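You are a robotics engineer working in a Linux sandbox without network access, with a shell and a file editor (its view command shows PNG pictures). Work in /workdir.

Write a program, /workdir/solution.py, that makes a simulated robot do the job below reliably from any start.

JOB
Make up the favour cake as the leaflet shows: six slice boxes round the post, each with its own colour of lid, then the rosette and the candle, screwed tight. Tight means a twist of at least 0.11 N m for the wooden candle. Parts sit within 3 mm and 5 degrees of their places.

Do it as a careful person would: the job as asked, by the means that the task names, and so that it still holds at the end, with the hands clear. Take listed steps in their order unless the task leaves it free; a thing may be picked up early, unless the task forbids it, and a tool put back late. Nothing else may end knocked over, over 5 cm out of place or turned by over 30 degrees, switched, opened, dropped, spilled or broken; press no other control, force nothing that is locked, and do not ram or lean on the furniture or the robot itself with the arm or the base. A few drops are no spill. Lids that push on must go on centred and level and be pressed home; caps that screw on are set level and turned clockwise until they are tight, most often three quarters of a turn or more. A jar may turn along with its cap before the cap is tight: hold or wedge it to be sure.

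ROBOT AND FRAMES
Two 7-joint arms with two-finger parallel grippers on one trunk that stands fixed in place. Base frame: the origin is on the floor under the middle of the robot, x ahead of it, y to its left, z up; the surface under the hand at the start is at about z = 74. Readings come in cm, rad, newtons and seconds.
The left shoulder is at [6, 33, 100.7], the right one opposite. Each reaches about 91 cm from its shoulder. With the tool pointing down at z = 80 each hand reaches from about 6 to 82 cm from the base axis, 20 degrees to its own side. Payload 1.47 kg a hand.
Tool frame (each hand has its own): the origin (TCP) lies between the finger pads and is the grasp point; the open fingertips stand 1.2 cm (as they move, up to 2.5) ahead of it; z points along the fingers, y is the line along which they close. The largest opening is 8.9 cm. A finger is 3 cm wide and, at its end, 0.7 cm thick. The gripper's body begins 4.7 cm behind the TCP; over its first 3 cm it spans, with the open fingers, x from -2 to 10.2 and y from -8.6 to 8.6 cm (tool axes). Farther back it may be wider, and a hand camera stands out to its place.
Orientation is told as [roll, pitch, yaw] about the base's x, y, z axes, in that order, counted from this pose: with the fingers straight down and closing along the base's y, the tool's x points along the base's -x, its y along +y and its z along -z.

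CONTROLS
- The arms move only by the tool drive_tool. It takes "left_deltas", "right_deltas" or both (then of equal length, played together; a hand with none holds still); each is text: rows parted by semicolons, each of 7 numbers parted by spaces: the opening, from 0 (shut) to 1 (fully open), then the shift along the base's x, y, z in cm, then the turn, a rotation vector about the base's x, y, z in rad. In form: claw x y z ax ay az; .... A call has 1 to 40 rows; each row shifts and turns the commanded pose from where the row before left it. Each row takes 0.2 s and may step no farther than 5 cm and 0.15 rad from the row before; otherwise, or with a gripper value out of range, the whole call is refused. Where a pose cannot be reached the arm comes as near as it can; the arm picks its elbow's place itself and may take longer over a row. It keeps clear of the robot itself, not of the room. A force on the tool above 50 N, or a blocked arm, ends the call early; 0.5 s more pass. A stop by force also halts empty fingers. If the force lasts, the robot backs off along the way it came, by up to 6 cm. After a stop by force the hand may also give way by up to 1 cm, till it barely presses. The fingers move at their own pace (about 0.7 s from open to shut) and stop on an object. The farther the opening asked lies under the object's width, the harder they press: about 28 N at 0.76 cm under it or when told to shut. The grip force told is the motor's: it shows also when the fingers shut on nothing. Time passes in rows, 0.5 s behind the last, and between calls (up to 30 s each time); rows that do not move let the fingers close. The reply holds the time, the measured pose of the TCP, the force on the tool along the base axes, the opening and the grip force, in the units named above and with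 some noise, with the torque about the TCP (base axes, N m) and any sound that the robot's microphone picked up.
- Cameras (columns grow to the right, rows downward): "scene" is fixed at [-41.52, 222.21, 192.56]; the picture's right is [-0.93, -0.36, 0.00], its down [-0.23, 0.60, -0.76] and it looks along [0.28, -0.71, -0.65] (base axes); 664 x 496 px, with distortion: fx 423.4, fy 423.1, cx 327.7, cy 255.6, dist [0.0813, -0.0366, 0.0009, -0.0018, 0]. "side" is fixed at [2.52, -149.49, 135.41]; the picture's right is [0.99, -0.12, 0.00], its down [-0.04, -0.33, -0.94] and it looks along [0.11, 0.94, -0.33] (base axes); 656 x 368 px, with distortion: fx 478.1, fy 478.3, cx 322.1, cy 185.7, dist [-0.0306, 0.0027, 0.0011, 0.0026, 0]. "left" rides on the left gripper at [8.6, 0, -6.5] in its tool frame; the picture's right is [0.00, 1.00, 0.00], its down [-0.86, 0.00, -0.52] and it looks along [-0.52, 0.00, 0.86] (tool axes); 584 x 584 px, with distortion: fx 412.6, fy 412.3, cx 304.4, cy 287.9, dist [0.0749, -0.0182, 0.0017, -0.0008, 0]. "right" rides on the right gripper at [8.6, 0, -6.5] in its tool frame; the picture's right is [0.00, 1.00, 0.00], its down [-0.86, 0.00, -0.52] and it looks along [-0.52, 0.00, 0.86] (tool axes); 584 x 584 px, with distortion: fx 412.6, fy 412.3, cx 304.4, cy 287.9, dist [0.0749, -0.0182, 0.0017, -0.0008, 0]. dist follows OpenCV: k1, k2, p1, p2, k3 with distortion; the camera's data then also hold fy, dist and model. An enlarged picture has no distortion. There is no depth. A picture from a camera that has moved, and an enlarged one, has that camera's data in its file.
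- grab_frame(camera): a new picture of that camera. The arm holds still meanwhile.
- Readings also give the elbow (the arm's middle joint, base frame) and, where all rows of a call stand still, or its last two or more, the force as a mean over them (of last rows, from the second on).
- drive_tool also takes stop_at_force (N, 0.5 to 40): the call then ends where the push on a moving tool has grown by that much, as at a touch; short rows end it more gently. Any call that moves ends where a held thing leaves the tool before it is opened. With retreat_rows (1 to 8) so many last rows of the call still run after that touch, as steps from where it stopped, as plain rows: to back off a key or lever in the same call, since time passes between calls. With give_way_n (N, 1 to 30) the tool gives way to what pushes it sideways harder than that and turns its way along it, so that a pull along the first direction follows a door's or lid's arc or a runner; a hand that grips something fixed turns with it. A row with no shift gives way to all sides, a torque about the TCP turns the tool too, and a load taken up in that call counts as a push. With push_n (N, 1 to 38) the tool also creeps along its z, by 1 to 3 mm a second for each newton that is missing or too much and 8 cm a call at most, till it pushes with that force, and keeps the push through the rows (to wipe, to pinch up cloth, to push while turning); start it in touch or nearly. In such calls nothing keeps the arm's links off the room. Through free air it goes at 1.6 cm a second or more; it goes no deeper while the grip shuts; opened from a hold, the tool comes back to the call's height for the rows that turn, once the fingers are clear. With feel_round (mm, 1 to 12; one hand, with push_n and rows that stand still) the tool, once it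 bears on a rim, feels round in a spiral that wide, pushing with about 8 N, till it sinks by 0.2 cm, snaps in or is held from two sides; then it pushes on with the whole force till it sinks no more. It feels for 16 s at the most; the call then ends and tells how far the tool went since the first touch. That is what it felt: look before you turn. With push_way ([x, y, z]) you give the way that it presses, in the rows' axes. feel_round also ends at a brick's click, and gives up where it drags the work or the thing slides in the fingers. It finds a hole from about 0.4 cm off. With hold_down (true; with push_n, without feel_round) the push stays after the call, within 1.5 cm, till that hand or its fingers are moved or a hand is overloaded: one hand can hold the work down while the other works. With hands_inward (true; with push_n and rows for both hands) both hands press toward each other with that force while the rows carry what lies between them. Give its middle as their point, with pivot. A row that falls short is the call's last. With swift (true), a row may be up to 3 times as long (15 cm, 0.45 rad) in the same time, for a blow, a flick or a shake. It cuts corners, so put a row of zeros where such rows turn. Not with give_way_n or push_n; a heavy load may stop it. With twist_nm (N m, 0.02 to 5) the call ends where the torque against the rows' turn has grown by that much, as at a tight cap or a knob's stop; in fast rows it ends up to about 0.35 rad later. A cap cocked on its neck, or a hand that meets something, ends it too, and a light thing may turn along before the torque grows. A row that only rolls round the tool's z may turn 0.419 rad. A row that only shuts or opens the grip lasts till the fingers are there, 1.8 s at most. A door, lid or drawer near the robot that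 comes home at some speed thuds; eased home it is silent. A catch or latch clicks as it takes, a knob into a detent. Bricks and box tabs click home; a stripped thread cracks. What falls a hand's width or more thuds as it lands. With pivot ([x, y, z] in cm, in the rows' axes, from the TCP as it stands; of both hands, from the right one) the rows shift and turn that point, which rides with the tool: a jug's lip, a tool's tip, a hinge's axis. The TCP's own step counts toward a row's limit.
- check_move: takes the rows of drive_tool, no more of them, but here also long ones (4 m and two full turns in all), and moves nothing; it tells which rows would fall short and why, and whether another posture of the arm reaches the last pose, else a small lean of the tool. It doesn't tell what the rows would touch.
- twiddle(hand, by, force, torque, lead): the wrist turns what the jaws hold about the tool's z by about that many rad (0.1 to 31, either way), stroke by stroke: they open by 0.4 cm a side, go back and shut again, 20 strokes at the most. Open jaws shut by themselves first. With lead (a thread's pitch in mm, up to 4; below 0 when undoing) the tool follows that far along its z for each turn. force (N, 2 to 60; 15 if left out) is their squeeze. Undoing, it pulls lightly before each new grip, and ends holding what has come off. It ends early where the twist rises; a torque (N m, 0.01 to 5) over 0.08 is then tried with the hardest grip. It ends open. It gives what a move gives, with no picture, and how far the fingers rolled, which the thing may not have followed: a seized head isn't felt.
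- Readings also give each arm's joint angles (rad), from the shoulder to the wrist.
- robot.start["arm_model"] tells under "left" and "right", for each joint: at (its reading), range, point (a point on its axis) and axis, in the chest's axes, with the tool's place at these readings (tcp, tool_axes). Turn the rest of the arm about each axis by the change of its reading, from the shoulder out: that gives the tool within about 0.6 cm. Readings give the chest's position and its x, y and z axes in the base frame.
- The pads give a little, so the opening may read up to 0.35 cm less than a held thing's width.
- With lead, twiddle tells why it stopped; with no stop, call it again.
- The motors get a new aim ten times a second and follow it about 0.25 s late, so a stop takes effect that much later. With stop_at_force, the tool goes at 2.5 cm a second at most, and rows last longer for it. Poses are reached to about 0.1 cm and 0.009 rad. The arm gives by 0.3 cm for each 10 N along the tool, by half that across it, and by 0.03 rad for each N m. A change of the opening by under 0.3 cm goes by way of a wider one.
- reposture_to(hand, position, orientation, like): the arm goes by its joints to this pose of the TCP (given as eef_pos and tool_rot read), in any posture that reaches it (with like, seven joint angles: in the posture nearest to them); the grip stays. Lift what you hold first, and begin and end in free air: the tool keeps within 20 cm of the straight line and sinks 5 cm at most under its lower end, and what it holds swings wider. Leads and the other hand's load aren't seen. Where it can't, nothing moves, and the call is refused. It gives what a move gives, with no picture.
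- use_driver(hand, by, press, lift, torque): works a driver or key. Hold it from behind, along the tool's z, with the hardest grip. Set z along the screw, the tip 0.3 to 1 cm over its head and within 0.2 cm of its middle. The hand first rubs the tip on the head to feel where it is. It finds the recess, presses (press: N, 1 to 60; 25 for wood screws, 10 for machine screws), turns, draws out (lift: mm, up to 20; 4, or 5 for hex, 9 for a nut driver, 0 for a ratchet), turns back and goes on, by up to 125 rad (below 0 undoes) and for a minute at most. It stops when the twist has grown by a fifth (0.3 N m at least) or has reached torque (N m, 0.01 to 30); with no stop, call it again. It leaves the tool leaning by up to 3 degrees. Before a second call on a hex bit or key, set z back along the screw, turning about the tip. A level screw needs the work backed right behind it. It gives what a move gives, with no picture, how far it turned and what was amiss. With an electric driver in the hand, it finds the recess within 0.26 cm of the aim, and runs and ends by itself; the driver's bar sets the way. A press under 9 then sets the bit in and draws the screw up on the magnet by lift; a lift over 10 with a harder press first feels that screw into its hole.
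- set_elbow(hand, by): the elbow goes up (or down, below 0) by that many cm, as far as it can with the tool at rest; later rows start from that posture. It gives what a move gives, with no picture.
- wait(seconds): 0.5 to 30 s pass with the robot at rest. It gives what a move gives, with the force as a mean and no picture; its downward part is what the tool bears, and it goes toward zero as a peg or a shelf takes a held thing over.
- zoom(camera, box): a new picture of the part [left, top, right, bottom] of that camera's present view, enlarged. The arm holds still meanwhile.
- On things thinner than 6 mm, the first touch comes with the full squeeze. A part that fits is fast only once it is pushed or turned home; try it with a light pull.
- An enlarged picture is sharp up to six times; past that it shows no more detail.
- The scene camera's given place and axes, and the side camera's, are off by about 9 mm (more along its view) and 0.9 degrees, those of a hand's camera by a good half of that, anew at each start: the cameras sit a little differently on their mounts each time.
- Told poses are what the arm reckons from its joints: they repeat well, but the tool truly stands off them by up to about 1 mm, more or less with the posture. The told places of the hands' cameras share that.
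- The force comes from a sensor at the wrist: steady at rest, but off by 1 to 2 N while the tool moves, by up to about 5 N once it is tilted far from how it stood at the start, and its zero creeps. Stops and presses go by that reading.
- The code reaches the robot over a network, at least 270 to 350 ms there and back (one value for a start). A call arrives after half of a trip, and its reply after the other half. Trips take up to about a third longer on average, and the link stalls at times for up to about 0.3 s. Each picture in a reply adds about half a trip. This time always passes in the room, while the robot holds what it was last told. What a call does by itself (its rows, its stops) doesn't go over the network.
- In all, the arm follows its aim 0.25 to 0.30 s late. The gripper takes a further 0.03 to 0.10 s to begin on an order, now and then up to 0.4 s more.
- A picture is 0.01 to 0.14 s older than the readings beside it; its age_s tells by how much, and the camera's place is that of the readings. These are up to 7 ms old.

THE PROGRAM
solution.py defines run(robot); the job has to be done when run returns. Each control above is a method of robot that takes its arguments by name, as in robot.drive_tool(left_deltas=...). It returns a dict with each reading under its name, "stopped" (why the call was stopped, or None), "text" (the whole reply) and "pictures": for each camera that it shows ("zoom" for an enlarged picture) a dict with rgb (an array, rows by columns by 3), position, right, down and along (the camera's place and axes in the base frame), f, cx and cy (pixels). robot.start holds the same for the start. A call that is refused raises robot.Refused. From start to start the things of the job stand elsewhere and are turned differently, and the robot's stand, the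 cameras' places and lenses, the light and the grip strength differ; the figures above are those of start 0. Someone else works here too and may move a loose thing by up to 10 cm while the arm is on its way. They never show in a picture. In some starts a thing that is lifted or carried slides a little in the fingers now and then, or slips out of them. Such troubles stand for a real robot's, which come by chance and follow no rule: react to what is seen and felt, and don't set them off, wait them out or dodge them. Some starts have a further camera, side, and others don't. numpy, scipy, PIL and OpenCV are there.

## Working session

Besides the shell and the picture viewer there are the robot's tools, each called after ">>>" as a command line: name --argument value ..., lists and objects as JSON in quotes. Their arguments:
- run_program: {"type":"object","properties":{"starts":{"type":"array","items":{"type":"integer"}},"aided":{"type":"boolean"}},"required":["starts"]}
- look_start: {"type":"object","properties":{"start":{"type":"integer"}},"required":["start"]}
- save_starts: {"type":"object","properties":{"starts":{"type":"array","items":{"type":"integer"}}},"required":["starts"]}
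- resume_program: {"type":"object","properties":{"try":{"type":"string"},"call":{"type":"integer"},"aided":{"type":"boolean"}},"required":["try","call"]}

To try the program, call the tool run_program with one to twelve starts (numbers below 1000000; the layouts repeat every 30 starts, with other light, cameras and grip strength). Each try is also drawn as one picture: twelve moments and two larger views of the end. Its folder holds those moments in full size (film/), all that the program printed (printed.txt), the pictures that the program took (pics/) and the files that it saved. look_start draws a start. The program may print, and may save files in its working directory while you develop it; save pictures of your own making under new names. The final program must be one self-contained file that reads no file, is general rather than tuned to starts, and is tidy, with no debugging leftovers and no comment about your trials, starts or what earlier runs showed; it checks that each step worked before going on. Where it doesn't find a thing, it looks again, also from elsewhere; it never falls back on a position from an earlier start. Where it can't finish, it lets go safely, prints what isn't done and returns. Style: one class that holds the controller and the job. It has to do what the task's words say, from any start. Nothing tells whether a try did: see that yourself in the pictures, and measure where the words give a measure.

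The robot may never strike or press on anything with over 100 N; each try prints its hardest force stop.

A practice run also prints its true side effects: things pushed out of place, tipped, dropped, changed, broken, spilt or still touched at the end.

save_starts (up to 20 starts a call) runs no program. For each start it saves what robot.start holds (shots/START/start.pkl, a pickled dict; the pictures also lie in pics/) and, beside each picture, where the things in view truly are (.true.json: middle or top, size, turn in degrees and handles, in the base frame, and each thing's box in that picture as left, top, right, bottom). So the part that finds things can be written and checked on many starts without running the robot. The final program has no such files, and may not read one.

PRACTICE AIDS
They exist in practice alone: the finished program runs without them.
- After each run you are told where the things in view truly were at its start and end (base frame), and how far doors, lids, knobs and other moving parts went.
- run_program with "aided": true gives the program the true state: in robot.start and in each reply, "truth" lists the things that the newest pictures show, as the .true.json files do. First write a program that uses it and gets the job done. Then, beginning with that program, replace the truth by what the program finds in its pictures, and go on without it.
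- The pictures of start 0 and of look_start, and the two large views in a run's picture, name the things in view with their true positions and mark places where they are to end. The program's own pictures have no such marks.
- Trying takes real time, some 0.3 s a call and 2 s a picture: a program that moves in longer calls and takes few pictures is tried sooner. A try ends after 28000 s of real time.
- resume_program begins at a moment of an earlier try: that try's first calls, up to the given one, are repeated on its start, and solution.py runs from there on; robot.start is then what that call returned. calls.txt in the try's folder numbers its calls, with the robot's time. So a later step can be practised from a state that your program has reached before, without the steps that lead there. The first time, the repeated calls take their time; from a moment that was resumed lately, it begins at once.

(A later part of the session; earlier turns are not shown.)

```bash
cd /workdir && sed -n 420,800p solution.py
```

```text
    @staticmethod
    def within(view, pixels, margin=3):
        return ((pixels >= margin) & (pixels < view.size - 1 - margin)).all(-1)

    def cast(self, view, pixels, parts):
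        """What these parts would show at each pixel: depth, surface, colour and which part."""
        eye, rays = self.camera(view)[:3, 3], self.rays(view, pixels)
        depth, owner = np.full(len(rays), np.inf), np.full(len(rays), -1)
        surface, upward = np.zeros(len(rays), int), np.ones(len(rays))
        directions = unit(rays)
        for number, part in enumerate(parts):
            mesh, toward = part.mesh, middle(part) - eye
            near = np.flatnonzero(toward @ toward - (directions @ toward) ** 2 < mesh.radius ** 2)
            quads = mesh.quads - apply(inv(part.pose), eye)
            levels = (quads[:, 0] * mesh.normals).sum(1)
            front = np.flatnonzero(levels < 0)
            if not len(near) or not len(front):
                continue
            local = rays[near] @ part.pose[:3, :3]
            walls = np.cross(quads[front], np.roll(quads[front], -1, 1))
            inside = np.all([local @ walls[:, side].T <= 1e-9 for side in range(4)], 0)
            reach = levels[front] / np.minimum(local @ mesh.normals[front].T, -1e-9)
            reach = np.where(inside, reach, np.inf)
            nearer = reach.min(1) < depth[near]
            hit, face = near[nearer], front[reach.argmin(1)[nearer]]
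            depth[hit], owner[hit] = reach.min(1)[nearer], number
            surface[hit] = np.where(mesh.surfaces[face] == SURFACE["own"],
                                    SURFACE[part.colour or "own"], mesh.surfaces[face])
            upward[hit] = mesh.normals[face] @ part.pose[2, :3]
        colour = RGB[surface] * (0.65 + 0.35 * upward[:, None])
        return Record(depth=depth, owner=owner, surface=surface, colour=colour)

    @staticmethod
    def likeness(view):
        """How well each pixel of the picture, at half size, suits each surface (0 to 1)."""
        if view.likeness is None:
            rgb = cv2.blur(view.rgb, (2, 2))[::2, ::2]
            seen, known = tone(rgb)[..., :2], tone(RGB)[:, :2]
            strength = norm(known, axis=1)
            leeway = 0.045 + 0.15 * strength + 2.5 / (rgb.mean(2)[..., None] + 10)
            leeway[..., [SURFACE["cloth"], SURFACE["wax"]]] -= 0.02
            leeway[..., SURFACE["grey"]] += 0.05
            along, vivid = seen @ unit(known).T, strength > 0.6
            nearest = np.clip(along, np.minimum(0.85 * strength, 0.25 + 0.2 * strength),
                              np.where(vivid, 1.6, 1.15) * strength)
            miss = (seen ** 2).sum(2, keepdims=True) - 2 * along * nearest + nearest ** 2
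            like = np.exp(-0.5 * miss / leeway ** 2)
            pale = (RGB.max(1) >= 140) & ~vivid
            like[..., pale] *= np.clip(rgb.max(2)[..., None] / 20 - 1.6, 0, 1)
            like[view.glare[::2, ::2, None] & (RGB[:, 0] > 200) & (like < 0.7)] = 0.7
            like[..., SURFACE["own"]] = like[..., [SURFACE[name] for name in COLOURS]].max(-1)
            view.likeness = like.astype(np.float32)
        return view.likeness

    def stencil(self, view, group, cells=30):
        """A grid of pixels over a group of parts and a rim round it, with what each would show."""
        corners = np.concatenate([apply(part.pose, part.mesh.corners) for part in group])
        pixels = self.project(view, corners)[0]
        step = np.sqrt(np.ptp(pixels, axis=0).prod()) / cells
        grid = np.stack(np.meshgrid(*(np.arange(low - 2 * step, high + 2.5 * step, step) for
                                      low, high in zip(pixels.min(0), pixels.max(0)))), -1)
        shown = self.cast(view, grid.reshape(-1, 2), group)
        covered = (shown.owner >= 0).reshape(grid.shape[:2]).astype(np.uint8)
        keep = cv2.dilate(covered, square(5)).ravel() > 0
        return grid.reshape(-1, 2)[keep], shown.surface[keep], shown.depth[keep]

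    @staticmethod
    def shares(surfaces):
        """Weights that let the small surfaces of a part count beside its large ones."""
        weights = np.bincount(surfaces)[surfaces] ** -0.5
        return weights / weights.sum()

    def appraise(self, view, group, others):
        """What share of a group is in sight, and how well the colours there suit it."""
        pixels, surfaces, depth = self.stencil(view, group)
        rest = self.cast(view, pixels, others + [view.fingers])
        body = np.isfinite(depth)
        seen = body & self.within(view, pixels) & (rest.depth > depth)
        if seen.sum() < 10:
            return 0.0, 0.0
        x, y = (pixels[seen] / 2).astype(int).T
        suits = self.likeness(view)[y, x, surfaces[seen]]
        return seen.sum() / body.sum(), float(suits @ self.shares(surfaces[seen]))

    def colour_of(self, view, part, others):
        """A slice's colour by the hue of its coloured faces; None if too little of them shows."""
        if part.kind not in ("box", "lid"):
            return None
        pixels, surfaces, depth = self.stencil(view, [new_part(part.kind, part.pose)], 50)
        own = ((surfaces == SURFACE["own"]) & self.within(view, pixels)
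               & (self.cast(view, pixels, others + [view.fingers]).depth > depth))
        x, y = pixels[own].astype(int).T
        tints = tone(view.rgb[y, x])[:, :2]
        tints = tints[tints @ unit(np.array([1.0, -0.8])) > 0.03]
        if len(tints) < 20:
            return None
        return max(COLOURS, key=lambda name: unit(tone(RGB[SURFACE[name]])[:2]) @ tints.mean(0))

    # ---------------------------------------------------------------- measuring

    def edges(self, view, group, others, count):
        """Points on a group's visible edges, each with the change of colour expected across it."""
        eye, ends = self.camera(view)[:3, 3], []
        for part in group:
            mesh = part.mesh
            toward = apply(inv(part.pose), eye) - mesh.quads[:, 0]
            facing = ((toward * mesh.normals).sum(1) > 0)[mesh.sides].sum(1)
            ends.append(apply(part.pose, mesh.ends[(facing == 1) | (facing == 2) & mesh.sharp]))
        ends = np.concatenate(ends)
        runs = np.diff(self.project(view, ends)[0], axis=1)[:, 0]
        lengths = norm(runs, axis=1)
        totals = np.cumsum(lengths)
        marks = np.arange(1, totals[-1], np.clip(totals[-1] / count, 2.5, 12))
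        which = np.searchsorted(totals, marks)
        share = ((totals[which] - marks) / lengths[which])[:, None]
        points = ends[which, 0] * share + ends[which, 1] * (1 - share)
        pixels, depth = self.project(view, points)
        across = unit(runs[which]) @ [[0, 1], [-1, 0]]
        scene = group + others + [view.fingers]
        keep = self.within(view, pixels, 6)
        keep[keep] = self.cast(view, pixels[keep], scene).depth > depth[keep] - 0.1
        points, pixels, depth, across = points[keep], pixels[keep], depth[keep], across[keep]
        left, right = (self.cast(view, pixels + side * across, scene) for side in (-1.6, 1.6))
        change = tone(right.colour) - tone(left.colour)
        inward = np.where(right.depth < left.depth, 1, -1)
        surface = np.where(inward > 0, right.surface, left.surface)
        broad = self.cast(view, pixels + 5 * inward[:, None] * across, scene).surface == surface
        behind = np.maximum(left.depth, right.depth)
        at_finger = np.maximum(left.owner, right.owner) == len(scene) - 1
        keep = (norm(change, axis=1) > 0.07) & ~at_finger
        found = dict(points=points, pixels=pixels, depth=depth, across=across, change=change,
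                     trust=np.clip(norm(change, axis=1) / 0.3, 0, 1), inward=inward * broad,
                     surface=surface, crevice=broad & (behind > depth + 0.6) & (behind < np.inf))
        return Record(**{name: values[keep] for name, values in found.items()})

    def crossings(self, view, edges, reach):
        """The picture's edges beside each expected one: their offsets and how well they suit."""
        steps = np.arange(-reach - 3, reach + 4)
        lines = edges.pixels[:, None] + steps[:, None] * edges.across[:, None]
        along = edges.across[:, None] @ np.array([[0, 1.2], [-1.2, 0]])
        rgb = np.mean([cv2.remap(view.rgb, (lines + side * along).astype(np.float32), None,
                                 cv2.INTER_LINEAR, borderMode=cv2.BORDER_REPLICATE)
                       for side in (-1, 0, 1)], 0)
        slope = norm(rgb[:, 4:-2] - rgb[:, 2:-4], axis=2)
        slope = np.pad(slope, ((0, 0), (1, 1)), constant_values=np.inf)
        before, peak, after = slope[:, :-2], slope[:, 1:-1], slope[:, 2:]
        tones = tone(rgb)
        change = tones[:, 5:-1] - tones[:, 1:-5]
        expected = edges.change[:, None]
        agrees = np.clip(2 * (unit(change) * unit(expected)).sum(2) - 0.4, 0, 1)
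        darkens = edges.crevice[:, None] & (edges.inward[:, None] * change[..., 2] > 0.04)
        inside = lines[:, 3:-3] + 3 * (edges.inward[:, None] * edges.across)[:, None]
        x, y = np.moveaxis(np.clip(inside, 0, view.size - 1).astype(int) // 2, -1, 0)
        own = np.where(edges.inward[:, None], self.likeness(view)[y, x, edges.surface[:, None]], 1)
        suits = (np.maximum(agrees, 0.9 * darkens) * np.clip(0.3 + 2 * own, 0, 1)
                 * np.clip(norm(change, axis=2) / (0.3 * norm(expected, axis=2) + 0.03), 0, 1)
                 * ((peak > before) & (peak >= after))
                 * np.clip(peak / (2 + 0.06 * rgb[:, 3:-3].mean(2)), 0, 1))
        with np.errstate(invalid="ignore", divide="ignore"):
            between = np.nan_to_num((after - before) / (2 * peak - after - before) / 2)
        offsets = steps[3:-3] + between
        best = np.argsort(-suits, 1)[:, :2 + reach // 5]
        return np.take_along_axis(offsets, best, 1), np.take_along_axis(suits, best, 1)

    def best_shift(self, effect, offsets, suits, reach):
        """Search among the likely motions for the one that puts most edges on their crossings."""
        trials = np.r_[np.zeros((1, 6)), 1.2 * self.random.standard_normal((1500, 6))]
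        rows, steps = np.arange(len(effect)), np.arange(-reach - 1, reach + 2)
        for blur in np.geomspace(max(reach / 5, 1.6), 1.2, 5):
            near = np.exp(-0.5 * ((steps[:, None] - offsets[:, None]) / blur) ** 2)
            table = (suits[:, None] * near).max(2) * (np.abs(steps) <= reach)
            columns = np.clip(np.rint(trials @ effect.T).astype(int) + reach + 1, 0, len(steps) - 1)
            scores = 80 * table[rows, columns].mean(1) - 0.5 * (trials ** 2).sum(1)
            best = trials[np.argsort(-scores)[:40]]
            stiffness = 2 * np.eye(6) + 6 * effect.T @ effect / len(effect) / blur ** 2
            jitter = self.random.standard_normal((1200, 6)) @ np.linalg.cholesky(inv(stiffness)).T
            trials = np.r_[best, np.tile(best, (30, 1)) + jitter]
        return best[0]

    def fit(self, view, group, others, axes, doubt):
        """Move a rigid group of parts till its edges lie on those in the picture.

        doubt tells how far it may be off along and about the given axes. The result holds the
        motion, the share of edges found, the share in sight and how well the colours suit.
        """
        camera, doubt = self.camera(view), np.array(doubt, float)
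        amount, support = np.zeros(6), 0.0
        for stage in range(3):
            motion = axes @ pose_of(amount * doubt) @ inv(axes)
            edges = self.edges(view, shifted(group, motion), others, 300 + 100 * len(group))
            if len(edges.points) < 12:
                return Record(motion=motion, support=0.0, seen=0.0, suits=0.0, score=0.0)
            sideways = np.c_[edges.across, -((edges.pixels - view.centre) * edges.across).sum(1)
                             / view.focal] @ camera[:3, :3].T * (view.focal / edges.depth[:, None])
            lever = edges.points - (motion @ axes)[:3, 3]
            effect = np.c_[sideways @ axes[:3, :3], np.cross(lever, sideways) @ axes[:3, :3]]
            effect *= doubt
            spread = np.percentile(norm(effect, axis=1), 80) if stage == 0 else 0
            reach = int(np.clip(2.5 * spread, 5, 45))
            offsets, suits = self.crossings(view, edges, reach)
            suits *= edges.trust[:, None] / edges.trust.mean()
            step = self.best_shift(effect, offsets, suits, reach) if stage == 0 else np.zeros(6)
            for blur in (2.0, 1.5, 1.2, 1.2):
                weights = suits * np.exp(-0.5 * ((offsets - (effect @ step)[:, None]) / blur) ** 2)
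                target = offsets[np.arange(len(offsets)), weights.argmax(1)]
                weights = weights.max(1)
                pull = effect.T * weights * 40 / len(weights)
                step = np.linalg.solve(pull @ effect + np.eye(6), pull @ target - amount)
            amount, support = amount + step, float(weights.mean())
        motion = axes @ pose_of(amount * doubt) @ inv(axes)
        seen, suits = self.appraise(view, shifted(group, motion), others)
        return Record(motion=motion, support=support, seen=seen, suits=suits,
                      score=np.sqrt(support * suits))

    def refit(self, view, part, others, axes, doubts):
        """Fit a part with growing doubt; a fit from farther afield has to be clearly better."""
        best = None
        for doubt in doubts:
            fit = self.fit(view, [part], others, axes, doubt)
            if best is None or fit.support > best.support + 0.08:
                best = fit
            if best.support > 0.8:
                break
        return best

    def fit_resting(self, view, group, others, shift, swing):
        """Fit parts that rest on something and may have been shifted and turned there."""
        return self.fit(view, group, others, frame(middle(group[0])),
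                        (shift, shift, 0.03, 0.003, 0.003, swing))

    def lies_flat(self, part):
        """Whether a part rests on the table alone, upright or on its side."""
        return abs(underside(part) - self.table) < 0.2 and abs(np.sin(2 * tilt(part.pose))) < 0.06

    def fit_askew(self, view, part, others, shift):
        """Fit a part that may lean any way, from a few first guesses."""
        centre, fits = frame(middle(part), rotation=self.camera(view)[:3, :3]), []
        for tip in [(0, 0), *0.3 * HEXAGON.normals]:
            guess = centre @ pose_of([0, 0, 0, *tip, 0]) @ inv(centre)
            for doubt in np.array([shift, shift, 2.5 * shift, 0.12, 0.12, 0.12]) * [[1], [0.4]]:
                fit = self.fit(view, shifted([part], guess), others, guess @ centre, doubt)
                guess = fit.motion = fit.motion @ guess
                if fit.support < 0.3:
                    break
            fits.append(fit)
        return max(fits, key=lambda fit: fit.score)

    def fit_loose(self, view, part, others, shift, swing):
        """Fit a loose part; a slice is then tried with each of its corners as the blunt one."""
        first = best = (self.fit_resting(view, [part], others, shift, swing)
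                        if self.lies_flat(part) else self.fit_askew(view, part, others, shift))
        if part.kind in ("box", "lid") and first.score > 0.4:
            centre = first.motion @ part.pose @ frame((SLICE_MIDDLE, 0, 0))
            for angle in around(3)[1:]:
                twin = centre @ frame(yaw=angle) @ inv(centre) @ first.motion
                fit = self.fit_resting(view, shifted([part], twin), others, 0.08, 0.02)
                fit.motion = fit.motion @ twin
                best = fit if fit.support > best.support else best
        return best

    # ---------------------------------------------------------------- finding

    def known(self, *without):
        """The parts whose places are known."""
        parts = self.cake + self.loose + ([self.held] if self.held else [])
        return [part for part in parts if not any(part is other for other in without)]

    def expected(self, view, parts):
        """The surface that each pixel of the picture, at half size, would show of these parts."""
        x, y = np.meshgrid(*(np.linspace(2, size - 3, size // 6) for size in view.size))
        surfaces = self.cast(view, np.c_[x.ravel(), y.ravel()], parts).surface.reshape(x.shape)
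        return cv2.resize(surfaces.astype(np.uint8), self.likeness(view).shape[1::-1],
                          interpolation=cv2.INTER_NEAREST)

    def covered(self, view, parts):
        """Which pixels of the picture, at half size, show these parts or lie next to them."""
        return cv2.dilate(self.expected(view, parts), square(7)) != SURFACE["cloth"]

    def unexplained(self, view, parts, on_top):
        """The likeness of a picture with the known parts toned down, and the blobs left in it.

        With on_top, the places where a known part does not look as it should are blobs as well.
        """
        like, covered = self.likeness(view), self.covered(view, parts)
        fingers = self.covered(view, [view.fingers])
        blobs = (like[..., SURFACE["cloth"]] < 0.08) & (like[..., SURFACE["wax"]] < 0.3)
        blobs = cv2.morphologyEx(blobs.astype(np.uint8), cv2.MORPH_CLOSE, square(3))
        explained = np.take_along_axis(like, self.expected(view, parts)[..., None], 2)
        gain = like - explained
        gain[..., SURFACE["cloth"]] = 2 * explained[..., 0] - 1
        blobs[covered] = on_top & (cv2.dilate(explained, square(3)) < 0.15)[covered]
        blobs[fingers] = 0
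        like = np.where(covered[..., None], 0.45 + 0.55 * on_top * gain, like)
        like[fingers] = 0.45
        return np.pad(like, ((1, 1), (1, 1), (0, 0)), constant_values=0.45), blobs

    def match_at(self, view, seed, like, group, turns, wide):
        """The best way to lay a group of parts on the picture near a pixel: score and motion."""
        lead = group[0]
        mark = apply(lead.pose, MARK[lead.kind])
        spot = self.spot_at(view, seed, mark[2])
        span = lead.mesh.radius * (1.0 if wide else 0.15 if lead.kind == "candle" else 0.45)
        span *= view.focal / self.project(view, spot)[1]
        shifts = np.array(list(product(np.linspace(-span, span, 23 if wide else 11), repeat=2)))
        best, last = (0.0, None), np.array(like.shape[1::-1]) - 1
        for yaw in turns:
            laid = shifted(group, frame(spot, yaw) @ frame(-mark))
            pixels, surfaces, _ = self.stencil(view, laid, 18)
            x, y = np.clip((pixels + shifts[:, None]) / 2 + 1, 0, last).astype(int).T
            scores = self.shares(surfaces) @ like[y, x, surfaces[:, None]]
            if scores.max() > best[0]:
                place = self.spot_at(view, seed + shifts[scores.argmax()], mark[2])
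                best = (scores.max(), frame(place, yaw) @ frame(-mark))
        return best

    def discover(self, view, models, others, dropped=False, least_seen=0.6):
        """Yield (group, fit) for whatever in the picture is one of the models and is not known."""
        if not models:
            return
        others = list(others)
        like, blobs = self.unexplained(view, others, dropped)
        thickest = 1.15 * max(group[0].mesh.radius for group, _ in models)
        for _ in range(40):
            depth = cv2.distanceTransform(blobs, cv2.DIST_L2, 5)
            y, x = np.unravel_index(depth.argmax(), depth.shape)
            seed = np.array([2.0 * x, 2.0 * y])
            scale = view.focal / 2 / self.project(view, self.spot_at(view, seed, self.table))[1]
            if depth[y, x] < max(1.5, 0.02 * thickest * scale):
                return
            found = []
            for group, turns in models if depth[y, x] < thickest * scale else []:
                score, motion = self.match_at(view, seed, like, group, turns, dropped)
                if score > 0.55 and self.could_lie(shifted(group, motion)[0], others, 2.5):
                    found.append(self.confirm(view, shifted(group, motion), others))
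            cv2.circle(blobs, (int(x), int(y)), int(1.3 * depth[y, x] + 0.8 * scale), 0, -1)
            group, fit = max(found, key=lambda pair: pair[1].score, default=(None, None))
            if fit and fit.score > GOOD_FIT and fit.seen > least_seen:
                others += group
                blobs[self.covered(view, group)] = 0
                yield group, fit

    def confirm(self, view, group, others):
        """Measure a group that has been roughly matched, and tell the colour of a new slice."""
        lead = group[0]
        lead.colour = lead.colour or self.colour_of(view, lead, others)
        if lead.kind == "board":
            fit = self.fit_resting(view, group, others, 0.7, 0.07)
        else:
            fit = self.fit_loose(view, lead, others, 0.35, 0.12)
        group = shifted(group, fit.motion)
        lead = group[0]
        lead.colour = self.colour_of(view, lead, others)
        fit.score -= 0.05 * (tilt(lead.pose) > 0.1 or not self.lies_flat(lead))
        fit.score -= 0.05 * sum(norm(middle(lead) - place) < 2.5 for place in self.false_leads)
        fit.score *= self.could_lie(lead, others, 1.0)
        return group, fit

    def could_lie(self, part, others, gap):
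        """Whether a part is no double of a known one, and lies flat or within a gap of one."""
        points = apply(part.pose, part.mesh.points)
        return (all(other.kind != part.kind or norm(middle(other) - middle(part)) > 2.5
                    for other in others)
                and (self.lies_flat(part)
                     or any(distance(other, points).min() < gap for other in others)))

    # ---------------------------------------------------------------- keeping track

    def missing(self):
        """The kinds and colours of which fewer parts are known than the cake needs."""
        have = [sort_of(part) for part in self.known()]
        return [sort for sort, count in STOCK.items() if have.count(sort) < count]

    def forget(self, part):
        self.loose = [other for other in self.loose if other is not part]

    def disbelieve(self, part):
        """Forget a part that has proved of no use, and ask more of a find at its place."""
        self.forget(part)
        self.false_leads.append(middle(part))

    def move_cake(self, motion):
```

```bash
cd /workdir && sed -n 800,1180p solution.py
```

```text
    def move_cake(self, motion):
        """Shift the cake by a measured motion, keeping it flat on the table."""
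        pose = motion @ self.cake[0].pose
        pose = frame((*pose[:2, 3], self.table), heading(pose))
        for part in self.cake:
            part.pose = pose @ part.seat

    def locate_cake(self, view):
        """Measure the cake where it was last seen, else look for it in the whole picture."""
        others = self.known(*self.cake)
        fit = self.fit_resting(view, self.cake, others, 0.3, 0.03)
        if fit.score > GOOD_FIT - 0.08:
            self.move_cake(fit.motion)
            return True
        turns = wrap(around(36)) if len(self.cake) > 1 else TURNS["board"] - np.pi / 6
        for group, _ in self.discover(view, [(self.cake, turns)], others, least_seen=0.3):
            self.move_cake(group[0].pose @ inv(self.cake[0].pose))
            return True
        return False

    def review(self, view, dropped=False):
        """Strike the loose parts that a picture shows to be gone, and add those that it shows new.

        A part that has only been seen poorly is looked for afresh, and gives way to a better find.
        """
        doubtful = []
        for part in self.loose:
            if self.within(view, self.project(view, middle(part))[0]):
                seen, suits = self.appraise(view, [part], self.known(part))
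                if seen > 0.7 and suits < 0.4:
                    self.forget(part)
                elif part.score < SURE_FIT:
                    doubtful.append(part)
        lost = {kind for kind, _ in self.missing()}
        models = [way for kind in sorted(lost | {part.kind for part in doubtful})
                  for way in ways_to_lie(kind, self.table, dropped and kind in lost)]
        for (part,), fit in self.discover(view, models, self.known(*doubtful), dropped):
            part.score = fit.score * min(1.0, fit.seen + 0.15)
            self.admit(part)
            if dropped and part.score > SURE_FIT and not self.missing():
                break
        self.chart(view)

    def admit(self, found):
        """Add a find to the loose parts; of rivals for a place or a sort, the better one stays."""
        parts, self.loose = sorted(self.loose + [found], key=lambda part: -part.score), []
        for part in parts:
            sort = sort_of(part)
            if ((sort in self.missing() or sort in STOCK and part.score > SURE_FIT)
                    and all(norm(middle(part) - middle(other)) > 2.5 for other in self.loose)):
                self.loose.append(part)

    def chart(self, view):
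        """Add a picture to the map of how tall the things are that stand about beside the parts.

        What is not bare cloth counts as a low thing, but whatever hides the far side of the table
        counts as a board that leans back, as the leaflet does.
        """
        places = MAP_CORNER + (np.stack(np.indices(MAP_SHAPE), -1) + 0.5) * MAP_CELL
        ground = np.c_[places.reshape(-1, 2), np.full(self.free.size, self.table)]
        pixels, depth = self.project(view, ground)
        shown = np.flatnonzero(self.within(view, pixels) & (depth < 55))
        x, y = (pixels[shown] / 2).astype(int).T
        self.free.flat[shown] |= ((self.likeness(view)[y, x, SURFACE["cloth"]] > 0.3)
                                  & ~self.covered(view, [view.fingers])[y, x])
        for part in self.known():
            self.free.flat[distance(part, ground + [0, 0, 0.2]) < 2] = True
        free = cv2.morphologyEx(self.free.astype(np.uint8), cv2.MORPH_CLOSE, square(3))
        ahead = places[..., 0]
        open_cloth = cv2.morphologyEx(free, cv2.MORPH_OPEN, square(9))
        foot = (ahead * open_cloth).max(0)
        foot = np.maximum(np.where(foot > 0, foot, foot.max()), FAR_SIDE)
        heights = np.where(free, 0, np.clip(1.75 * (ahead - foot) + 2, 4, 26))
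        self.heights = cv2.dilate(heights, square(3))

    def overview(self, x, y):
        """Look down on a place of the table; on near places aslant, so the arm need not fold."""
        self.take_over(self.hand if y * SIDE[self.hand] > -8 else HANDS[int(y < 0)])
        self.opening[self.hand] = FULL_OPENING
        rotation = pointing(np.pi, CAMERA_TILT * np.clip((x - 36) / 40, 0, 1))
        sight = SURVEY_RANGE * np.array([-np.sin(CAMERA_TILT), 0, np.cos(CAMERA_TILT)])
        spot = np.array([np.clip(x, 32, 78), np.clip(y, -54, 54), self.table])
        self.travel(frame(spot - rotation @ (CAMERA_PLACE + sight), rotation=rotation))
        return self.look()

    def survey(self, offset=0.0):
        """Yield pictures that cover the table."""
        for hand in HANDS[::-1] if self.hand == HANDS[1] else HANDS:
            for x, y in SURVEY:
                yield self.overview(x - offset, (y + offset) * SIDE[hand])

    def search(self, spot):
        """Look round a place till all parts are known again."""
        for dx, dy in ((-3, 0), (-10, 10), (4, -10)):
            self.take_stock(self.overview(spot[0] + dx, spot[1] + dy), True)
            if not self.missing():
                return

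    def search_all(self, step):
        """Look all over the table for the part of a step, doubting all that is known of it."""
        for part in self.loose:
            part.score = 0.0
        for offset, dropped in ((0, False), (7, True), (0, True)):
            for view in self.survey(offset):
                self.take_stock(view, dropped)
                if self.suitable(step):
                    return
        raise RuntimeError(f"no part for {step.name} is to be seen")

    def take_stock(self, view, dropped):
        if self.appraise(view, self.cake, self.loose)[0] > 0.5:
            self.locate_cake(view)
        self.review(view, dropped)

    def get_to_know_the_table(self):
        """Find the board, true up both cameras on it, then find the parts and what stands about."""
        for self.hand in HANDS[::-1]:
            self.rest()
        views, models = [], ways_to_lie("board", self.table, False)
        for offset in (0, 7):
            views += self.survey(offset)
            found = [pair for view in views for pair in self.discover(view, models, [])]
            if found:
                break
        else:
            raise RuntimeError("the cake board is nowhere to be seen")
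        board = max(found, key=lambda pair: pair[1].score * pair[1].seen)[0][0]
        board.pose = frame(board.pose[:3, 3], (heading(board.pose) + 2) % (np.pi / 3) - 2)
        board.seat, self.cake, first_seen = np.eye(4), [board], middle(board)
        for view in views:
            self.chart(view)
        for hand in (self.hand, HANDS[self.hand == HANDS[0]]):
            self.take_over(hand)
            self.calibrate()
        if norm(middle(board) - first_seen) > 2.5:
            views = list(self.survey())
        self.free[:] = False
        for view in views:
            self.review(view)

    def calibrate(self):
        """Find how the working hand's camera truly sits, from views of the board all round."""
        board, shots = self.cake[0], []
        for swing, away in BOARD_VIEWS * 3:
            pose = self.viewpoint(board.pose[:3, 3], swing, away)
            if pose is None or not self.travel(pose):
                continue
            view, group = self.look(), [board]
            for doubt in ((0.8, 0.8, 0.5, 0.015, 0.015, 0.03), (0.3, 0.3, 0.5, 0.03, 0.03, 0.02)):
                fit = self.fit(view, group, [], group[0].pose, doubt)
                group = shifted(group, fit.motion)
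            if fit.score < GOOD_FIT:
                self.locate_cake(view)
                continue
            shots.append((view.told, inv(self.camera(view)) @ group[0].pose))
            if self.solve_camera(shots) > 4:
                shots = shots[-1:]
                self.solve_camera(shots)
            if len(shots) == 4:
                return
        raise RuntimeError(f"the {self.hand} camera's pictures of the board do not agree")

    def solve_camera(self, shots):
        """Set the camera's error and the board's place so that all shots agree; give the misfit."""
        board = self.cake[0]

        def misfits(values):
            pose = board.pose @ frame((*values[6:8], values[9]), values[8])
            gaps = [twist_of(inv(pose) @ told @ pose_of(values[:6]) @ seen) for told, seen in shots]
            return np.r_[(np.array(gaps) / [0.05, 0.05, 0.08, 0.005, 0.005, 0.004]).ravel(),
                         values[:3] / 0.5, values[3:6] / 0.012, values[9] / 0.03]

        solved = least_squares(misfits, np.zeros(10))
        self.camera_error[self.hand] = pose_of(solved.x[:6])
        self.move_cake(board.pose @ frame((*solved.x[6:8], 0), solved.x[8]) @ inv(board.pose))
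        return np.abs(solved.fun[:-7]).max()

    def viewpoint(self, spot, swing, away):
        """A free pose in reach from which the camera sees a spot, swung round from straight on."""
        yaw = self.bearing(self.hand, spot) + np.pi + swing
        for lean in (0.1, 0.3, CAMERA_TILT, 0.75):
            rotation = pointing(yaw, lean)
            sight = rotation @ [-np.sin(CAMERA_TILT - 0.12), 0, np.cos(CAMERA_TILT - 0.12)]
            pose = frame(spot - away * sight - rotation @ CAMERA_PLACE, rotation=rotation)
            points = apply(pose, hand_points(FULL_OPENING))
            if self.slack(self.hand, pose) > 1 and self.clearance(points, self.known()) > 2.5:
                return pose
        return None

    # ---------------------------------------------------------------- moving

    def reading(self, name):
        return self.state[f"{self.hand}_{name}"]

    def width(self):
        return self.reading("grip_width")

    def holding(self):
        return self.held is not None and abs(self.width() - HELD_WIDTH[self.held.kind]) < 0.3

    def tool(self):
        rotation = Rotation.from_euler("xyz", self.reading("tool_rot")).as_matrix()
        return frame(self.reading("eef_pos"), rotation=rotation @ TOOL_DOWN)

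    @staticmethod
    def bearing(hand, place):
        return np.arctan2(*(place - SHOULDER[hand])[1::-1])

    def coordinates(self, hand, pose, roll=0.0):
        """A pose as place, lean and yaw, with the yaw counted the way that the wrist can turn."""
        rotation = pose[:3, :3] @ TOOL_DOWN
        lean = unit(np.array([-rotation[1, 2], rotation[0, 2], 0])) * tilt(rotation)
        usual = self.bearing(hand, pose[:3, 3]) + SIDE[hand] * (np.pi + roll - 0.25)
        return np.r_[pose[:3, 3], lean[:2], usual + wrap(heading(turn(-lean) @ rotation) - usual)]

    def slack(self, hand, pose):
        """How far a pose is within the arm's range, forearm off the table; below zero if not."""
        flange = apply(pose, (0, 0, -FLANGE))
        arm = flange - SHOULDER[hand]
        along = arm @ pose[:3, 2]
        reach = ARM_LENGTH - np.hypot(along, np.sqrt(arm @ arm - along ** 2) - WRIST_OFFSET)
        headroom = flange[2] - WRIST_OFFSET * np.sin(tilt(pose)) - self.table - 11
        yaw = SIDE[hand] * (self.coordinates(hand, pose)[5] - self.bearing(hand, pose[:3, 3]))
        return min(reach, headroom, 10 * (yaw - 0.3), 10 * (2 * np.pi - 0.8 - yaw),
                   SIDE[hand] * pose[1, 3] + 28)

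    def poses_along(self, path, step, swing=0.14):
        """The poses from the tool's present one through those of a path, in even steps."""
        marks = [self.coordinates(self.hand, self.tool(), self.reading("joint angles")[6])]
        for pose in path:
            start, end = marks[-1], self.coordinates(self.hand, pose)
            way = end - start
            count = int(max(norm(way[:3]) / step, (norm(way[3:5]) + abs(way[5])) / swing) + 0.98)
            marks += list(np.linspace(start, end, count + 1)[1:])
        marks = np.array(marks)
        poses = np.tile(np.eye(4), (len(marks), 1, 1))
        poses[:, :3, 3] = marks[:, :3]
        poses[:, :3, :3] = (turn(np.c_[marks[:, 3:5], np.zeros(len(marks))])
                            @ turn(marks[:, 5:] * [0, 0, 1]) @ TOOL_DOWN)
        return poses

    def drive(self, rows, **options):
        """Send rows to the working hand; tell why they were stopped, if they were."""
        claw, carrying = self.opening[self.hand] / FULL_OPENING, self.holding()
        for first in range(0, len(rows), 40):
            text = "; ".join(" ".join(f"{value:.5f}" for value in (claw, *row))
                             for row in rows[first:first + 40])
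            self.state = self.robot.drive_tool(**{f"{self.hand}_deltas": text}, **options)
            if self.held:
                self.held.pose = self.tool() @ inv(self.grasp)
            if self.state["stopped"]:
                break
        if carrying and not self.holding():
            print(f"The {self.held.kind} has slipped out of the fingers.")
        return self.state["stopped"]

    def move(self, *path, step=4.0, **options):
        """Move along a path; tell whether the tool got to its end."""
        for _ in range(1 if options else 3):
            poses = self.poses_along(path, step)
            rows = [np.r_[end[:3, 3] - start[:3, 3], twist_of(end @ inv(start))[3:]]
                    for start, end in zip(poses, poses[1:])]
            if self.drive(rows + [STILL], **options):
                return False
            miss, path = twist_of(inv(path[-1]) @ self.tool()), path[-1:]
            if norm(miss[:3]) < 0.13 and norm(miss[3:]) < 0.012 or norm(miss[:3]) > 3:
                break
        return norm(miss[:3]) < 0.3 and norm(miss[3:]) < 0.03

    def creep(self, *path, force=4.0, step=0.5):
        """Move slowly and stop at a touch; tell whether the tool got to the end untouched."""
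        return self.move(*path, step=step, stop_at_force=force)

    def grip(self, opening):
        self.opening[self.hand] = opening
        self.drive([STILL] * 2)

    def clearance(self, points, parts):
        """The least gap from the points to the parts, the table and what else stands on it."""
        above, heights = points[:, 2] - self.table, self.heights[cell_of(points)]
        least = np.where(heights > 0, above - heights, 3 * above).min()
        for part in parts:
            near = ((points - middle(part)) ** 2).sum(1) < (part.mesh.radius + 3) ** 2
            if near.any():
                least = min(least, distance(part, points[near]).min())
        return least

    def route(self, goal):
        """The lowest clear path to a pose, nearer to the robot if need be; or None."""
        start, parts = self.tool(), self.known(self.held)
        points = np.r_[hand_points(round(self.width(), 1)),
                       hand_points(round(self.opening[self.hand] or self.width(), 1))]
        if self.held:
            points = np.r_[points, apply(inv(self.grasp), self.held.mesh.points)]
        least_slack = min(0, self.slack(self.hand, start)) - 1
        widest, best = 0.25, None
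        for rise, back in DETOURS:
            level = min(start[2, 3], goal[2, 3]) + rise
            ends = [raised(pose, max(0, level - pose[2, 3])) for pose in (start, goal)]
            if min(self.slack(self.hand, pose) for pose in ends) < least_slack:
                continue
            inner = [frame((-np.clip(pose[0, 3] - 40, 0, back), 0, 0)) @ pose for pose in ends]
            path = [ends[0], *inner, ends[1]]
            poses = self.poses_along(path, 1.5, 0.12)
            poses = poses[np.argmax(poses[:, 2, 3] > ends[0][2, 3] - 0.05):]
            swept = points @ poses[:, :3, :3].transpose(0, 2, 1) + poses[:, None, :3, 3]
            gap = self.clearance(swept.reshape(-1, 3), parts)
            if gap > widest + 0.05:
                widest, best = gap, path + [goal]
                if gap > 1.5:
                    break
        return best

    def travel(self, *goals):
        """Go to the first of these poses that has a clear path; tell whether that worked."""
        path = next(filter(None, map(self.route, goals)), None)
        return path is not None and self.move(*path, step=3.0 if self.held else 4.5)

    def wound_up(self, limit):
        """Whether the upper arm has rolled so far that the shoulder may run out of range."""
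        return abs(self.reading("joint angles")[2]) > limit

    def rest(self):
        """Take the working hand out of the way, in an easy posture; tell whether it is there."""
        self.opening[self.hand] = FULL_OPENING
        place = np.array(REST) * [1, SIDE[self.hand], 1]
        bearing = self.bearing(self.hand, place)
        arrived = self.travel(frame(place, rotation=pointing(bearing + np.pi, 0)))
        if not arrived:
            self.move(raised(self.tool(), max(0, self.table + 22 - self.tool()[2, 3])), step=2.0)
        if (self.wound_up(0.6) or not arrived) and self.tool()[2, 3] > self.table + 18:
            with suppress(self.robot.Refused):
                self.state = self.robot.reposture_to(
                    hand=self.hand, position=place.tolist(),
                    orientation=[0, 0, wrap(bearing + np.pi)],
                    like=[-SIDE[self.hand] * bearing, 0, 0, 2.1, 0, 1.2, 0])
        return norm(self.tool()[:3, 3] - place) < 8

    def take_over(self, hand):
        """Make this the working hand, with the other one out of its way."""
        if hand != self.hand or self.wound_up(1.0):
            if not any(self.rest() for _ in range(3)):
                raise RuntimeError(f"the {self.hand} arm cannot get out of the way")
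            self.hand = hand

    # ---------------------------------------------------------------- planning

    def margin(self, hand, part, pose):
        """How safely a hand can come to a pose and leave it again; below zero if it cannot."""
        slack = min(self.slack(hand, near) for near in (pose, raised(pose, 7), drawn_back(pose, 5)))
        if slack < 0:
            return slack
        points = hand_points(OPEN_WIDTH[part.kind])
        swept = np.concatenate([apply(pose, points - [0, 0, back]) for back in (0, 0.7, 3, 6)])
        return min(slack / 3 + 0.1, self.clearance(swept, self.known(part)) - 0.3, 1.2)

    def misgiving(self, hand, pose):
        """The cost of sending a hand to a pose like one at which it has failed before."""
        return sum(3 * np.exp(-0.3 * ((pose - failed) ** 2).sum())
                   for other, failed in self.failed if other == hand)

    def holds(self, part, most_lean=np.pi):
        """The hands and grasps with which a part can be taken where it lies, the best first."""
        found = []
        for grasp, hand in product(grasps(part.kind), HANDS):
            start = part.pose @ grasp.pose
            margin = self.margin(hand, part, start) if grasp.lean <= most_lean else -1
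            if margin >= 0:
                cost = (grasp.cost + 0.01 * norm(start[:3, 3] - SHOULDER[hand]) + 1.2 - margin
                        + 0.2 * (hand != self.hand) + self.misgiving(hand, start))
                found.append(Record(hand=hand, grasp=grasp.pose, start=start, cost=cost))
        return sorted(found, key=lambda hold: hold.cost)

    def plan(self, part, holds, goals):
        """The best of these holds, and the goal, to take a part to one of the goals; or None."""
        best = Record(cost=np.inf)
        for hold, goal in product(holds, goals):
            if hold.cost > best.cost:
                break
            hand, end = hold.hand, goal @ hold.grasp
            way = self.coordinates(hand, end) - self.coordinates(hand, hold.start)
```

```bash
cd /workdir && sed -n 1180,1564p solution.py
```

```text
            way = self.coordinates(hand, end) - self.coordinates(hand, hold.start)
            cost = hold.cost + 0.15 * abs(way[5]) + 0.03 * norm(way[:3]) + self.misgiving(hand, end)
            if cost < best.cost:
                way_in = goal @ frame(WAY_IN[part.kind][0]) @ hold.grasp
                margin = min(self.margin(hand, part, end), self.slack(hand, way_in))
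                if margin >= 0 and cost + 1.2 - margin < best.cost:
                    best = Record(part=part, hand=hand, grasp=hold.grasp, goal=goal, stopover=False,
                                  cost=cost + 1.2 - margin)
        return best if best.cost < np.inf else None

    def free_spots(self, part, near):
        """Open places on the cloth where a part could stand, those near a point first."""
        room = MAP_CELL * cv2.distanceTransform(np.uint8(self.heights == 0), cv2.DIST_L2, 5)
        spots = []
        for x, y in product(range(32, 68, 3), range(-48, 49, 3)):
            spot = np.array([x, y, self.table])
            gaps = [norm(spot - middle(other)) - other.mesh.radius for other in self.known(part)]
            gap = min(room[cell_of(spot)], *gaps) - part.mesh.radius
            if gap > 1:
                spots.append((norm(spot - near) - 2 * min(gap, 4), x, y))
        return [np.array([x, y, self.table]) for _, x, y in sorted(spots)]

    def plan_stopover(self, part, goals):
        """A plan that stands a part where it can be grasped afresh for one of the goals."""
        start, holds = part.pose, self.holds(part, 0.9)
        spots = self.free_spots(part, start[:3, 3])[:6] + self.free_spots(part, COMMON_GROUND)[:30]
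        for spot, yaw in product(spots, (0, 0.8, -0.8, 1.9, -1.9)):
            plan = self.plan(part, holds, [frame(spot, heading(start) + yaw)])
            if plan:
                part.pose, plan.stopover = plan.goal, True
                onward = self.plan(part, self.holds(part, 0.2), goals)
                part.pose = start
                if onward:
                    return plan
        return None

    def choose(self, parts, goals):
        """The best plan for one of the parts: direct, else by a stopover, else leaning far."""
        for planner in (lambda part: self.plan(part, self.holds(part, 0.36), goals),
                        lambda part: self.plan_stopover(part, goals),
                        lambda part: self.plan(part, self.holds(part), goals)):
            plans = [plan for plan in map(planner, parts) if plan]
            if plans:
                return min(plans, key=lambda plan: plan.cost)
        return None

    # ---------------------------------------------------------------- handling

    def withdraw(self):
        self.move(drawn_back(self.tool(), HOVER), step=2.0)

    def release(self):
        """Open the fingers and draw them back; the part that they held is loose again."""
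        part, self.held = self.held, None
        self.loose.append(part)
        self.grip(OPEN_WIDTH[part.kind])
        self.withdraw()
        return part

    def measure_held(self, view):
        """Measure how the held part sits in the fingers; tell whether it was seen there."""
        part = self.held
        if not self.holding():
            return False
        pads = self.tool() @ frame((0, 0, fingertip(self.width()) - 0.7))
        spin = {"box": 0.015, "lid": 0.03, "rosette": 0.1, "candle": 0.001}[part.kind]
        fit = self.refit(view, part, self.known(part), pads, (
            (0.05, 0.05, 0.05, 0.008, 0.01, spin), (0.15, 0.06, 0.4, 0.01, 0.08, 2 * spin),
            (0.5, 0.1, 0.8, 0.03, 0.3, 5 * spin)))
        if fit.score < GOOD_FIT:
            return False
        part.pose = fit.motion @ part.pose
        self.grasp = inv(part.pose) @ self.tool()
        return True

    def close_in(self, part, plan):
        """Hover at a part and measure it; give the pose to grasp it, if it is still as planned."""
        self.take_over(plan.hand)
        self.opening[self.hand] = OPEN_WIDTH[part.kind]
        planned, colour = part.pose @ plan.grasp, part.colour
        hovers = [drawn_back(planned, way) for way in (HOVER, 5)]
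        if not self.travel(*(pose for pose in hovers if self.slack(self.hand, pose) >= 0)):
            self.failed.append((self.hand, planned))
            return None
        view, others = self.look(), self.known(part)
        fit = self.fit_loose(view, part, others, 0.3, 0.06)
        if fit.score < GOOD_FIT:
            self.failed.append((self.hand, planned))
            self.disbelieve(part)
            self.review(view)
            return None
        part.pose, part.score = fit.motion @ part.pose, 1.0
        part.colour = self.colour_of(view, part, others) or colour
        self.review(view)
        pose = part.pose @ plan.grasp
        as_planned = part.colour == colour and norm(pose - planned) < 1.5
        return pose if as_planned and self.margin(self.hand, part, pose) > -0.15 else None

    def pick(self, part, plan):
        """Take a part up as planned; tell whether it is in the hand."""
        pose = self.close_in(part, plan)
        if pose is None:
            return False
        if self.move(drawn_back(pose, 5), step=2.0) and self.creep(pose):
            self.grip(0)
            self.forget(part)
            self.held, self.grasp = part, plan.grasp
            lifted = self.holding() and self.move(raised(pose, 2.5), step=1.0)
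            if lifted and self.measure_held(self.look()):
                return True
            self.creep(pose)
            self.release()
        else:
            self.withdraw()
        self.failed.append((self.hand, pose))
        self.forget(part)
        self.review(self.look())
        return False

    def put_down(self, goal):
        """Stand the held part on the table."""
        if self.travel(raised(goal, 2.5) @ self.grasp) and self.measure_held(self.look()):
            self.creep(raised(goal, -0.3) @ self.grasp, force=3.0, step=0.3)
            self.release().pose = goal
            return True
        return False

    def get_rid(self):
        """End a carry that went wrong: set the part down if it is still held, and forget it."""
        part = self.held
        if self.width() > 0.3:
            print(f"The {part.kind} is set down, to be taken up afresh.")
            self.move(raised(self.tool(), 3), step=1.0)
            poses = [frame(spot, heading(part.pose) + yaw) @ self.grasp
                     for spot in self.free_spots(part, part.pose[:3, 3]) for yaw in (0, 0.8, -0.8)]
            poses = (pose for pose in poses if self.margin(self.hand, part, pose) > 0.2)
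            self.travel(*(raised(pose, 3) for pose in islice(poses, 30)))
        if self.width() > 0.3:
            self.creep(raised(self.tool(), self.table - 1 - underside(part)), force=3.0, step=0.3)
        self.forget(self.release())

    def find_cake_again(self):
        """Look for the cake from higher up, with the part in the hand."""
        for _ in range(2):
            if self.move(raised(self.tool(), 8), step=2.0) and self.locate_cake(self.look()):
                return True
        return False

    def off_seat(self, part, seat):
        """How far a part is from a place on the cake: across, in height and in angle."""
        miss = inv(self.cake[0].pose @ seat) @ part.pose
        angle = norm(twist_of(miss)[3:]) if part.colour else tilt(miss)
        return norm(miss[:2, 3]), miss[2, 3], angle

    def line_up(self, seat, offset, first):
        """Bring the held part to a place near its seat, correcting by sight.

        Tell whether that worked, or give None if the cake has shifted and it has to begin anew.
        """
        part = self.held
        most_across, most_angle = (0.6, 0.1) if first else (0.07, 0.02)
        for _ in range(4):
            if not part.colour and not first:
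                seat[:3, :3] = turn([0, 0, heading(part.pose) - heading(self.cake[0].pose)])
            goal = self.cake[0].pose @ seat @ frame(offset) @ self.grasp
            if self.margin(self.hand, part, self.cake[0].pose @ seat @ self.grasp) < -0.3:
                return False
            if not (self.travel(goal) if first else self.creep(goal)):
                return False
            view = self.look()
            if not self.measure_held(view):
                return False
            if not self.locate_cake(view):
                return None if self.find_cake_again() else False
            across, height, angle = self.off_seat(part, seat @ frame(offset))
            if across < most_across and abs(height) < 0.3 and angle < most_angle:
                break
            if not first and across > 1:
                return None
        return True

    def press_home(self, seat):
        """Lower the held part into its seat; if it catches on an edge, feel round for the way."""
        part, home = self.held, self.cake[0].pose @ seat @ self.grasp
        above = WAY_IN[part.kind][1][2]
        self.creep(raised(home, min(above, 1.1) if part.colour else above), raised(home, -0.2),
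                   force=3.5, step=0.25)
        if part.kind == "lid" and self.holding():
            self.creep(raised(home, -0.4), force=8.0, step=0.2)
        if self.tool()[2, 3] > home[2, 3] + 0.3 and self.holding():
            self.drive([STILL] * 2, push_n=8, push_way=[0, 0, -1], feel_round=3)

    def insert(self, seat):
        """Take the held part to its seat and press it home; tell whether it is there."""
        part = self.held
        far, near = WAY_IN[part.kind]
        highest = 0.3 if part.kind == "box" else 0.2
        for _ in range(4):
            lined_up = self.line_up(seat, far, True) and self.line_up(seat, near, False)
            if lined_up is False:
                return False
            if lined_up:
                self.press_home(seat)
                view = self.look()
                if not self.measure_held(view):
                    return False
                if self.locate_cake(view):
                    across, height, angle = self.off_seat(part, seat)
                    if across < 0.22 and -0.4 < height < highest and angle < 0.06:
                        return True
                self.move(raised(self.tool(), near[2]), step=0.5)
        return False

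    def seated(self, view, part, seat):
        """Measure a part that should be in a seat on the cake; give its pose if it is."""
        doubts = ((0.1, 0.1, 0.04, 0.005, 0.005, 0.025), (0.15, 0.15, 0.25, 0.04, 0.04, 0.04),
                  (0.5, 0.5, 0.6, 0.15, 0.15, 0.15)) if part.colour else (
            (0.05, 0.05, 0.04, 0.005, 0.005, 0.1), (0.04, 0.04, 0.4, 0.015, 0.015, 0.1))
        seen = new_part(part.kind, self.cake[0].pose @ seat, part.colour)
        fit = self.refit(view, seen, self.known(part), seen.pose, doubts)
        seen.pose = fit.motion @ seen.pose
        across, height, angle = self.off_seat(seen, seat)
        fits = fit.score > GOOD_FIT and across < 0.25 and -0.4 < height < 0.22 and angle < 0.07
        return seen.pose if fits else None

    def settle(self, step, part, seat):
        """Check that a part that was let go sits in its seat, and book it there."""
        for view in self.views_of(part):
            pose = self.seated(view, part, seat)
            if pose is not None:
                play = twist_of(inv(self.cake[0].pose @ seat) @ pose) / 2
                part.seat = seat @ pose_of(np.clip(play, -PLAY, PLAY))
                part.pose, step.part = self.cake[0].pose @ part.seat, part
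                self.forget(part)
                self.cake.append(part)
                return True
        return False

    def views_of(self, part):
        """Yield pictures of a part on the cake: from where the hand is, then from round about."""
        for swing in (None, 0, 1.2, -1.2):
            pose = None if swing is None else self.viewpoint(middle(part), swing, 23)
            if swing is None or pose is not None and self.travel(pose):
                view = self.look()
                if self.locate_cake(view):
                    yield view

    # ---------------------------------------------------------------- the job

    def seats(self, step):
        """The poses on the board in which the part of a step may sit."""
        if step.kind == "box":
            return [frame(yaw=step.pocket * np.pi / 3) @ frame(SEAT["box"])]
        if step.kind == "lid":
            box = next(other for other in self.steps if other.pocket == step.pocket).part
            return [box.seat @ frame(SEAT["lid"])]
        return [frame(SEAT[step.kind], yaw) for yaw in around(8)]

    def suitable(self, step):
        """The loose parts that will do for a step; one that lies askew has to be cleared first."""
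        parts = [part for part in self.loose if sort_of(part) == sort_of(step)]
        return [part for part in parts if not self.lies_flat(part)] or parts

    def attempt(self, step):
        """Make one try at a step of the leaflet."""
        if not self.suitable(step):
            self.search_all(step)
        board = self.cake[0].pose
        plan = self.choose(self.suitable(step), [board @ seat for seat in self.seats(step)])
        part = plan.part if plan else self.suitable(step)[0]
        if plan is None:
            self.disbelieve(part)
        elif self.pick(part, plan):
            seat = inv(board) @ plan.goal
            if not (self.put_down(plan.goal) if plan.stopover else self.insert(seat)):
                if self.holding():
                    self.failed.append((self.hand, plan.goal @ plan.grasp))
                self.get_rid()
            elif not plan.stopover and not self.settle(step, self.release(), seat):
                self.forget(part)
        if not any(part is other for other in self.known()) and self.missing():
            self.search(middle(part))

    def take_candle(self, step):
        """Close the fingers on the candle that stands on the cake; tell whether they hold it."""
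        candle, above = step.part, grasps("candle")[0].pose
        ways = product(HANDS, [candle.pose @ frame(yaw=yaw) @ above for yaw in around(12)])
        hand, pose = max(ways, key=lambda way: (way[0] == self.hand) + min(
            5, *(self.slack(way[0], way[1] @ frame((0, 0, -back), yaw))
                 for back, yaw in ((HOVER, 0), (0, -1.2), (0, 1.2)))))
        self.take_over(hand)
        self.opening[hand], grasp = OPEN_WIDTH["candle"], inv(candle.pose) @ pose
        if not (self.travel(raised(pose, HOVER)) and self.locate_cake(self.look())):
            self.search(middle(candle))
            return False
        pose, planned = candle.pose @ grasp, pose
        if norm(pose - planned) < 1 and self.move(raised(pose, 6.5), step=2.0) and self.creep(pose):
            self.grip(0)
            if self.width() < 0.3:
                step.part = None
                self.cake.pop()
            return abs(self.width() - HELD_WIDTH["candle"]) < 0.3
        return False

    def run_down(self):
        """Turn the candle lightly till it resists."""
        for _ in range(8):
            self.state = self.robot.twiddle(hand=self.hand, by=12, force=15, torque=0.07,
                                            lead=THREAD_PITCH_MM)
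            if self.state["stopped"]:
                return True
        return False

    def tighten(self, grasp):
        """Tighten the candle while pressing the cake to the table, so that it cannot turn along.

        It is tight when, gripped afresh, it resists at once with more than the twist asked for.
        """
        grasp = raised(grasp, self.tool()[2, 3] - grasp[2, 3])
        for stroke, spare in enumerate((0.04, 0.04, 0.04, 0.03, 0.02, 0.02, 0.015)):
            self.grip(OPEN_WIDTH["candle"])
            self.move(grasp, step=0.5)
            self.grip(0)
            if abs(self.width() - HELD_WIDTH["candle"]) > 0.3:
                return False
            self.drive([STILL] * 4, push_n=10)
            stop = self.drive([[0, 0, 0, 0, 0, -0.03]] * 40, push_n=10, twist_nm=TIGHT_NM + spare)
            turned = abs(heading(inv(grasp) @ self.tool()))
            if stroke and stop and "torque" in stop and turned < 0.25:
                return True
        return False

    def screw_candle(self, step):
        """Make one try at screwing the candle tight, and see that it has gone all the way down."""
        candle, down = step.part, frame((0, 0, SCREWED_DOWN))
        start, tight = candle.seat[2, 3], self.take_candle(step)
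        if tight:
            grasp = self.tool()
            tight = self.run_down() and self.tighten(grasp)
            candle.seat[2, 3] = max(SCREWED_DOWN, start + self.tool()[2, 3] - grasp[2, 3])
        self.grip(OPEN_WIDTH["candle"])
        self.move(raised(self.tool(), max(0, self.table + 21 - self.tool()[2, 3])), step=2.0)
        self.tight = tight and any(self.seated(view, candle, down) is not None
                                   for view in self.views_of(candle))

    def inspect(self):
        """Look the finished cake over; a step whose part is amiss no longer counts as done."""
        amiss = [step for step in self.steps if step.kind in ("lid", "rosette")]
        for view in self.views_of(self.cake[0]):
            amiss = [step for step in amiss if self.seated(view, step.part, step.part.seat) is None]
            if not amiss:
                return
        for step in amiss:
            step.part = None

    def make_cake(self):
        self.get_to_know_the_table()
        while not self.tight:
            step = next((step for step in self.steps if step.part is None), self.steps[-1])
            if step.tries == TRIES:
                raise RuntimeError(f"{step.name} would not go on")
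            step.tries += 1
            if step.part is None:
                self.attempt(step)
            else:
                self.screw_candle(step)
        self.inspect()

    def run(self):
        """Do the job, leave the hands empty and clear, and tell what is not done."""
        try:
            self.make_cake()
        except Exception as trouble:
            print(f"Stopped: {trouble}")
        with suppress(self.robot.Refused):
            if self.held:
                self.get_rid()
            self.rest()
        undone = [f"{step.name} is not in place" for step in self.steps if step.part is None]
        undone += [] if self.tight else ["the candle is not screwed tight"]
        print("Not done: " + "; ".join(undone) + "." if undone else "The cake is made up.")


def run(robot):
    CakeMaker(robot).run()
```

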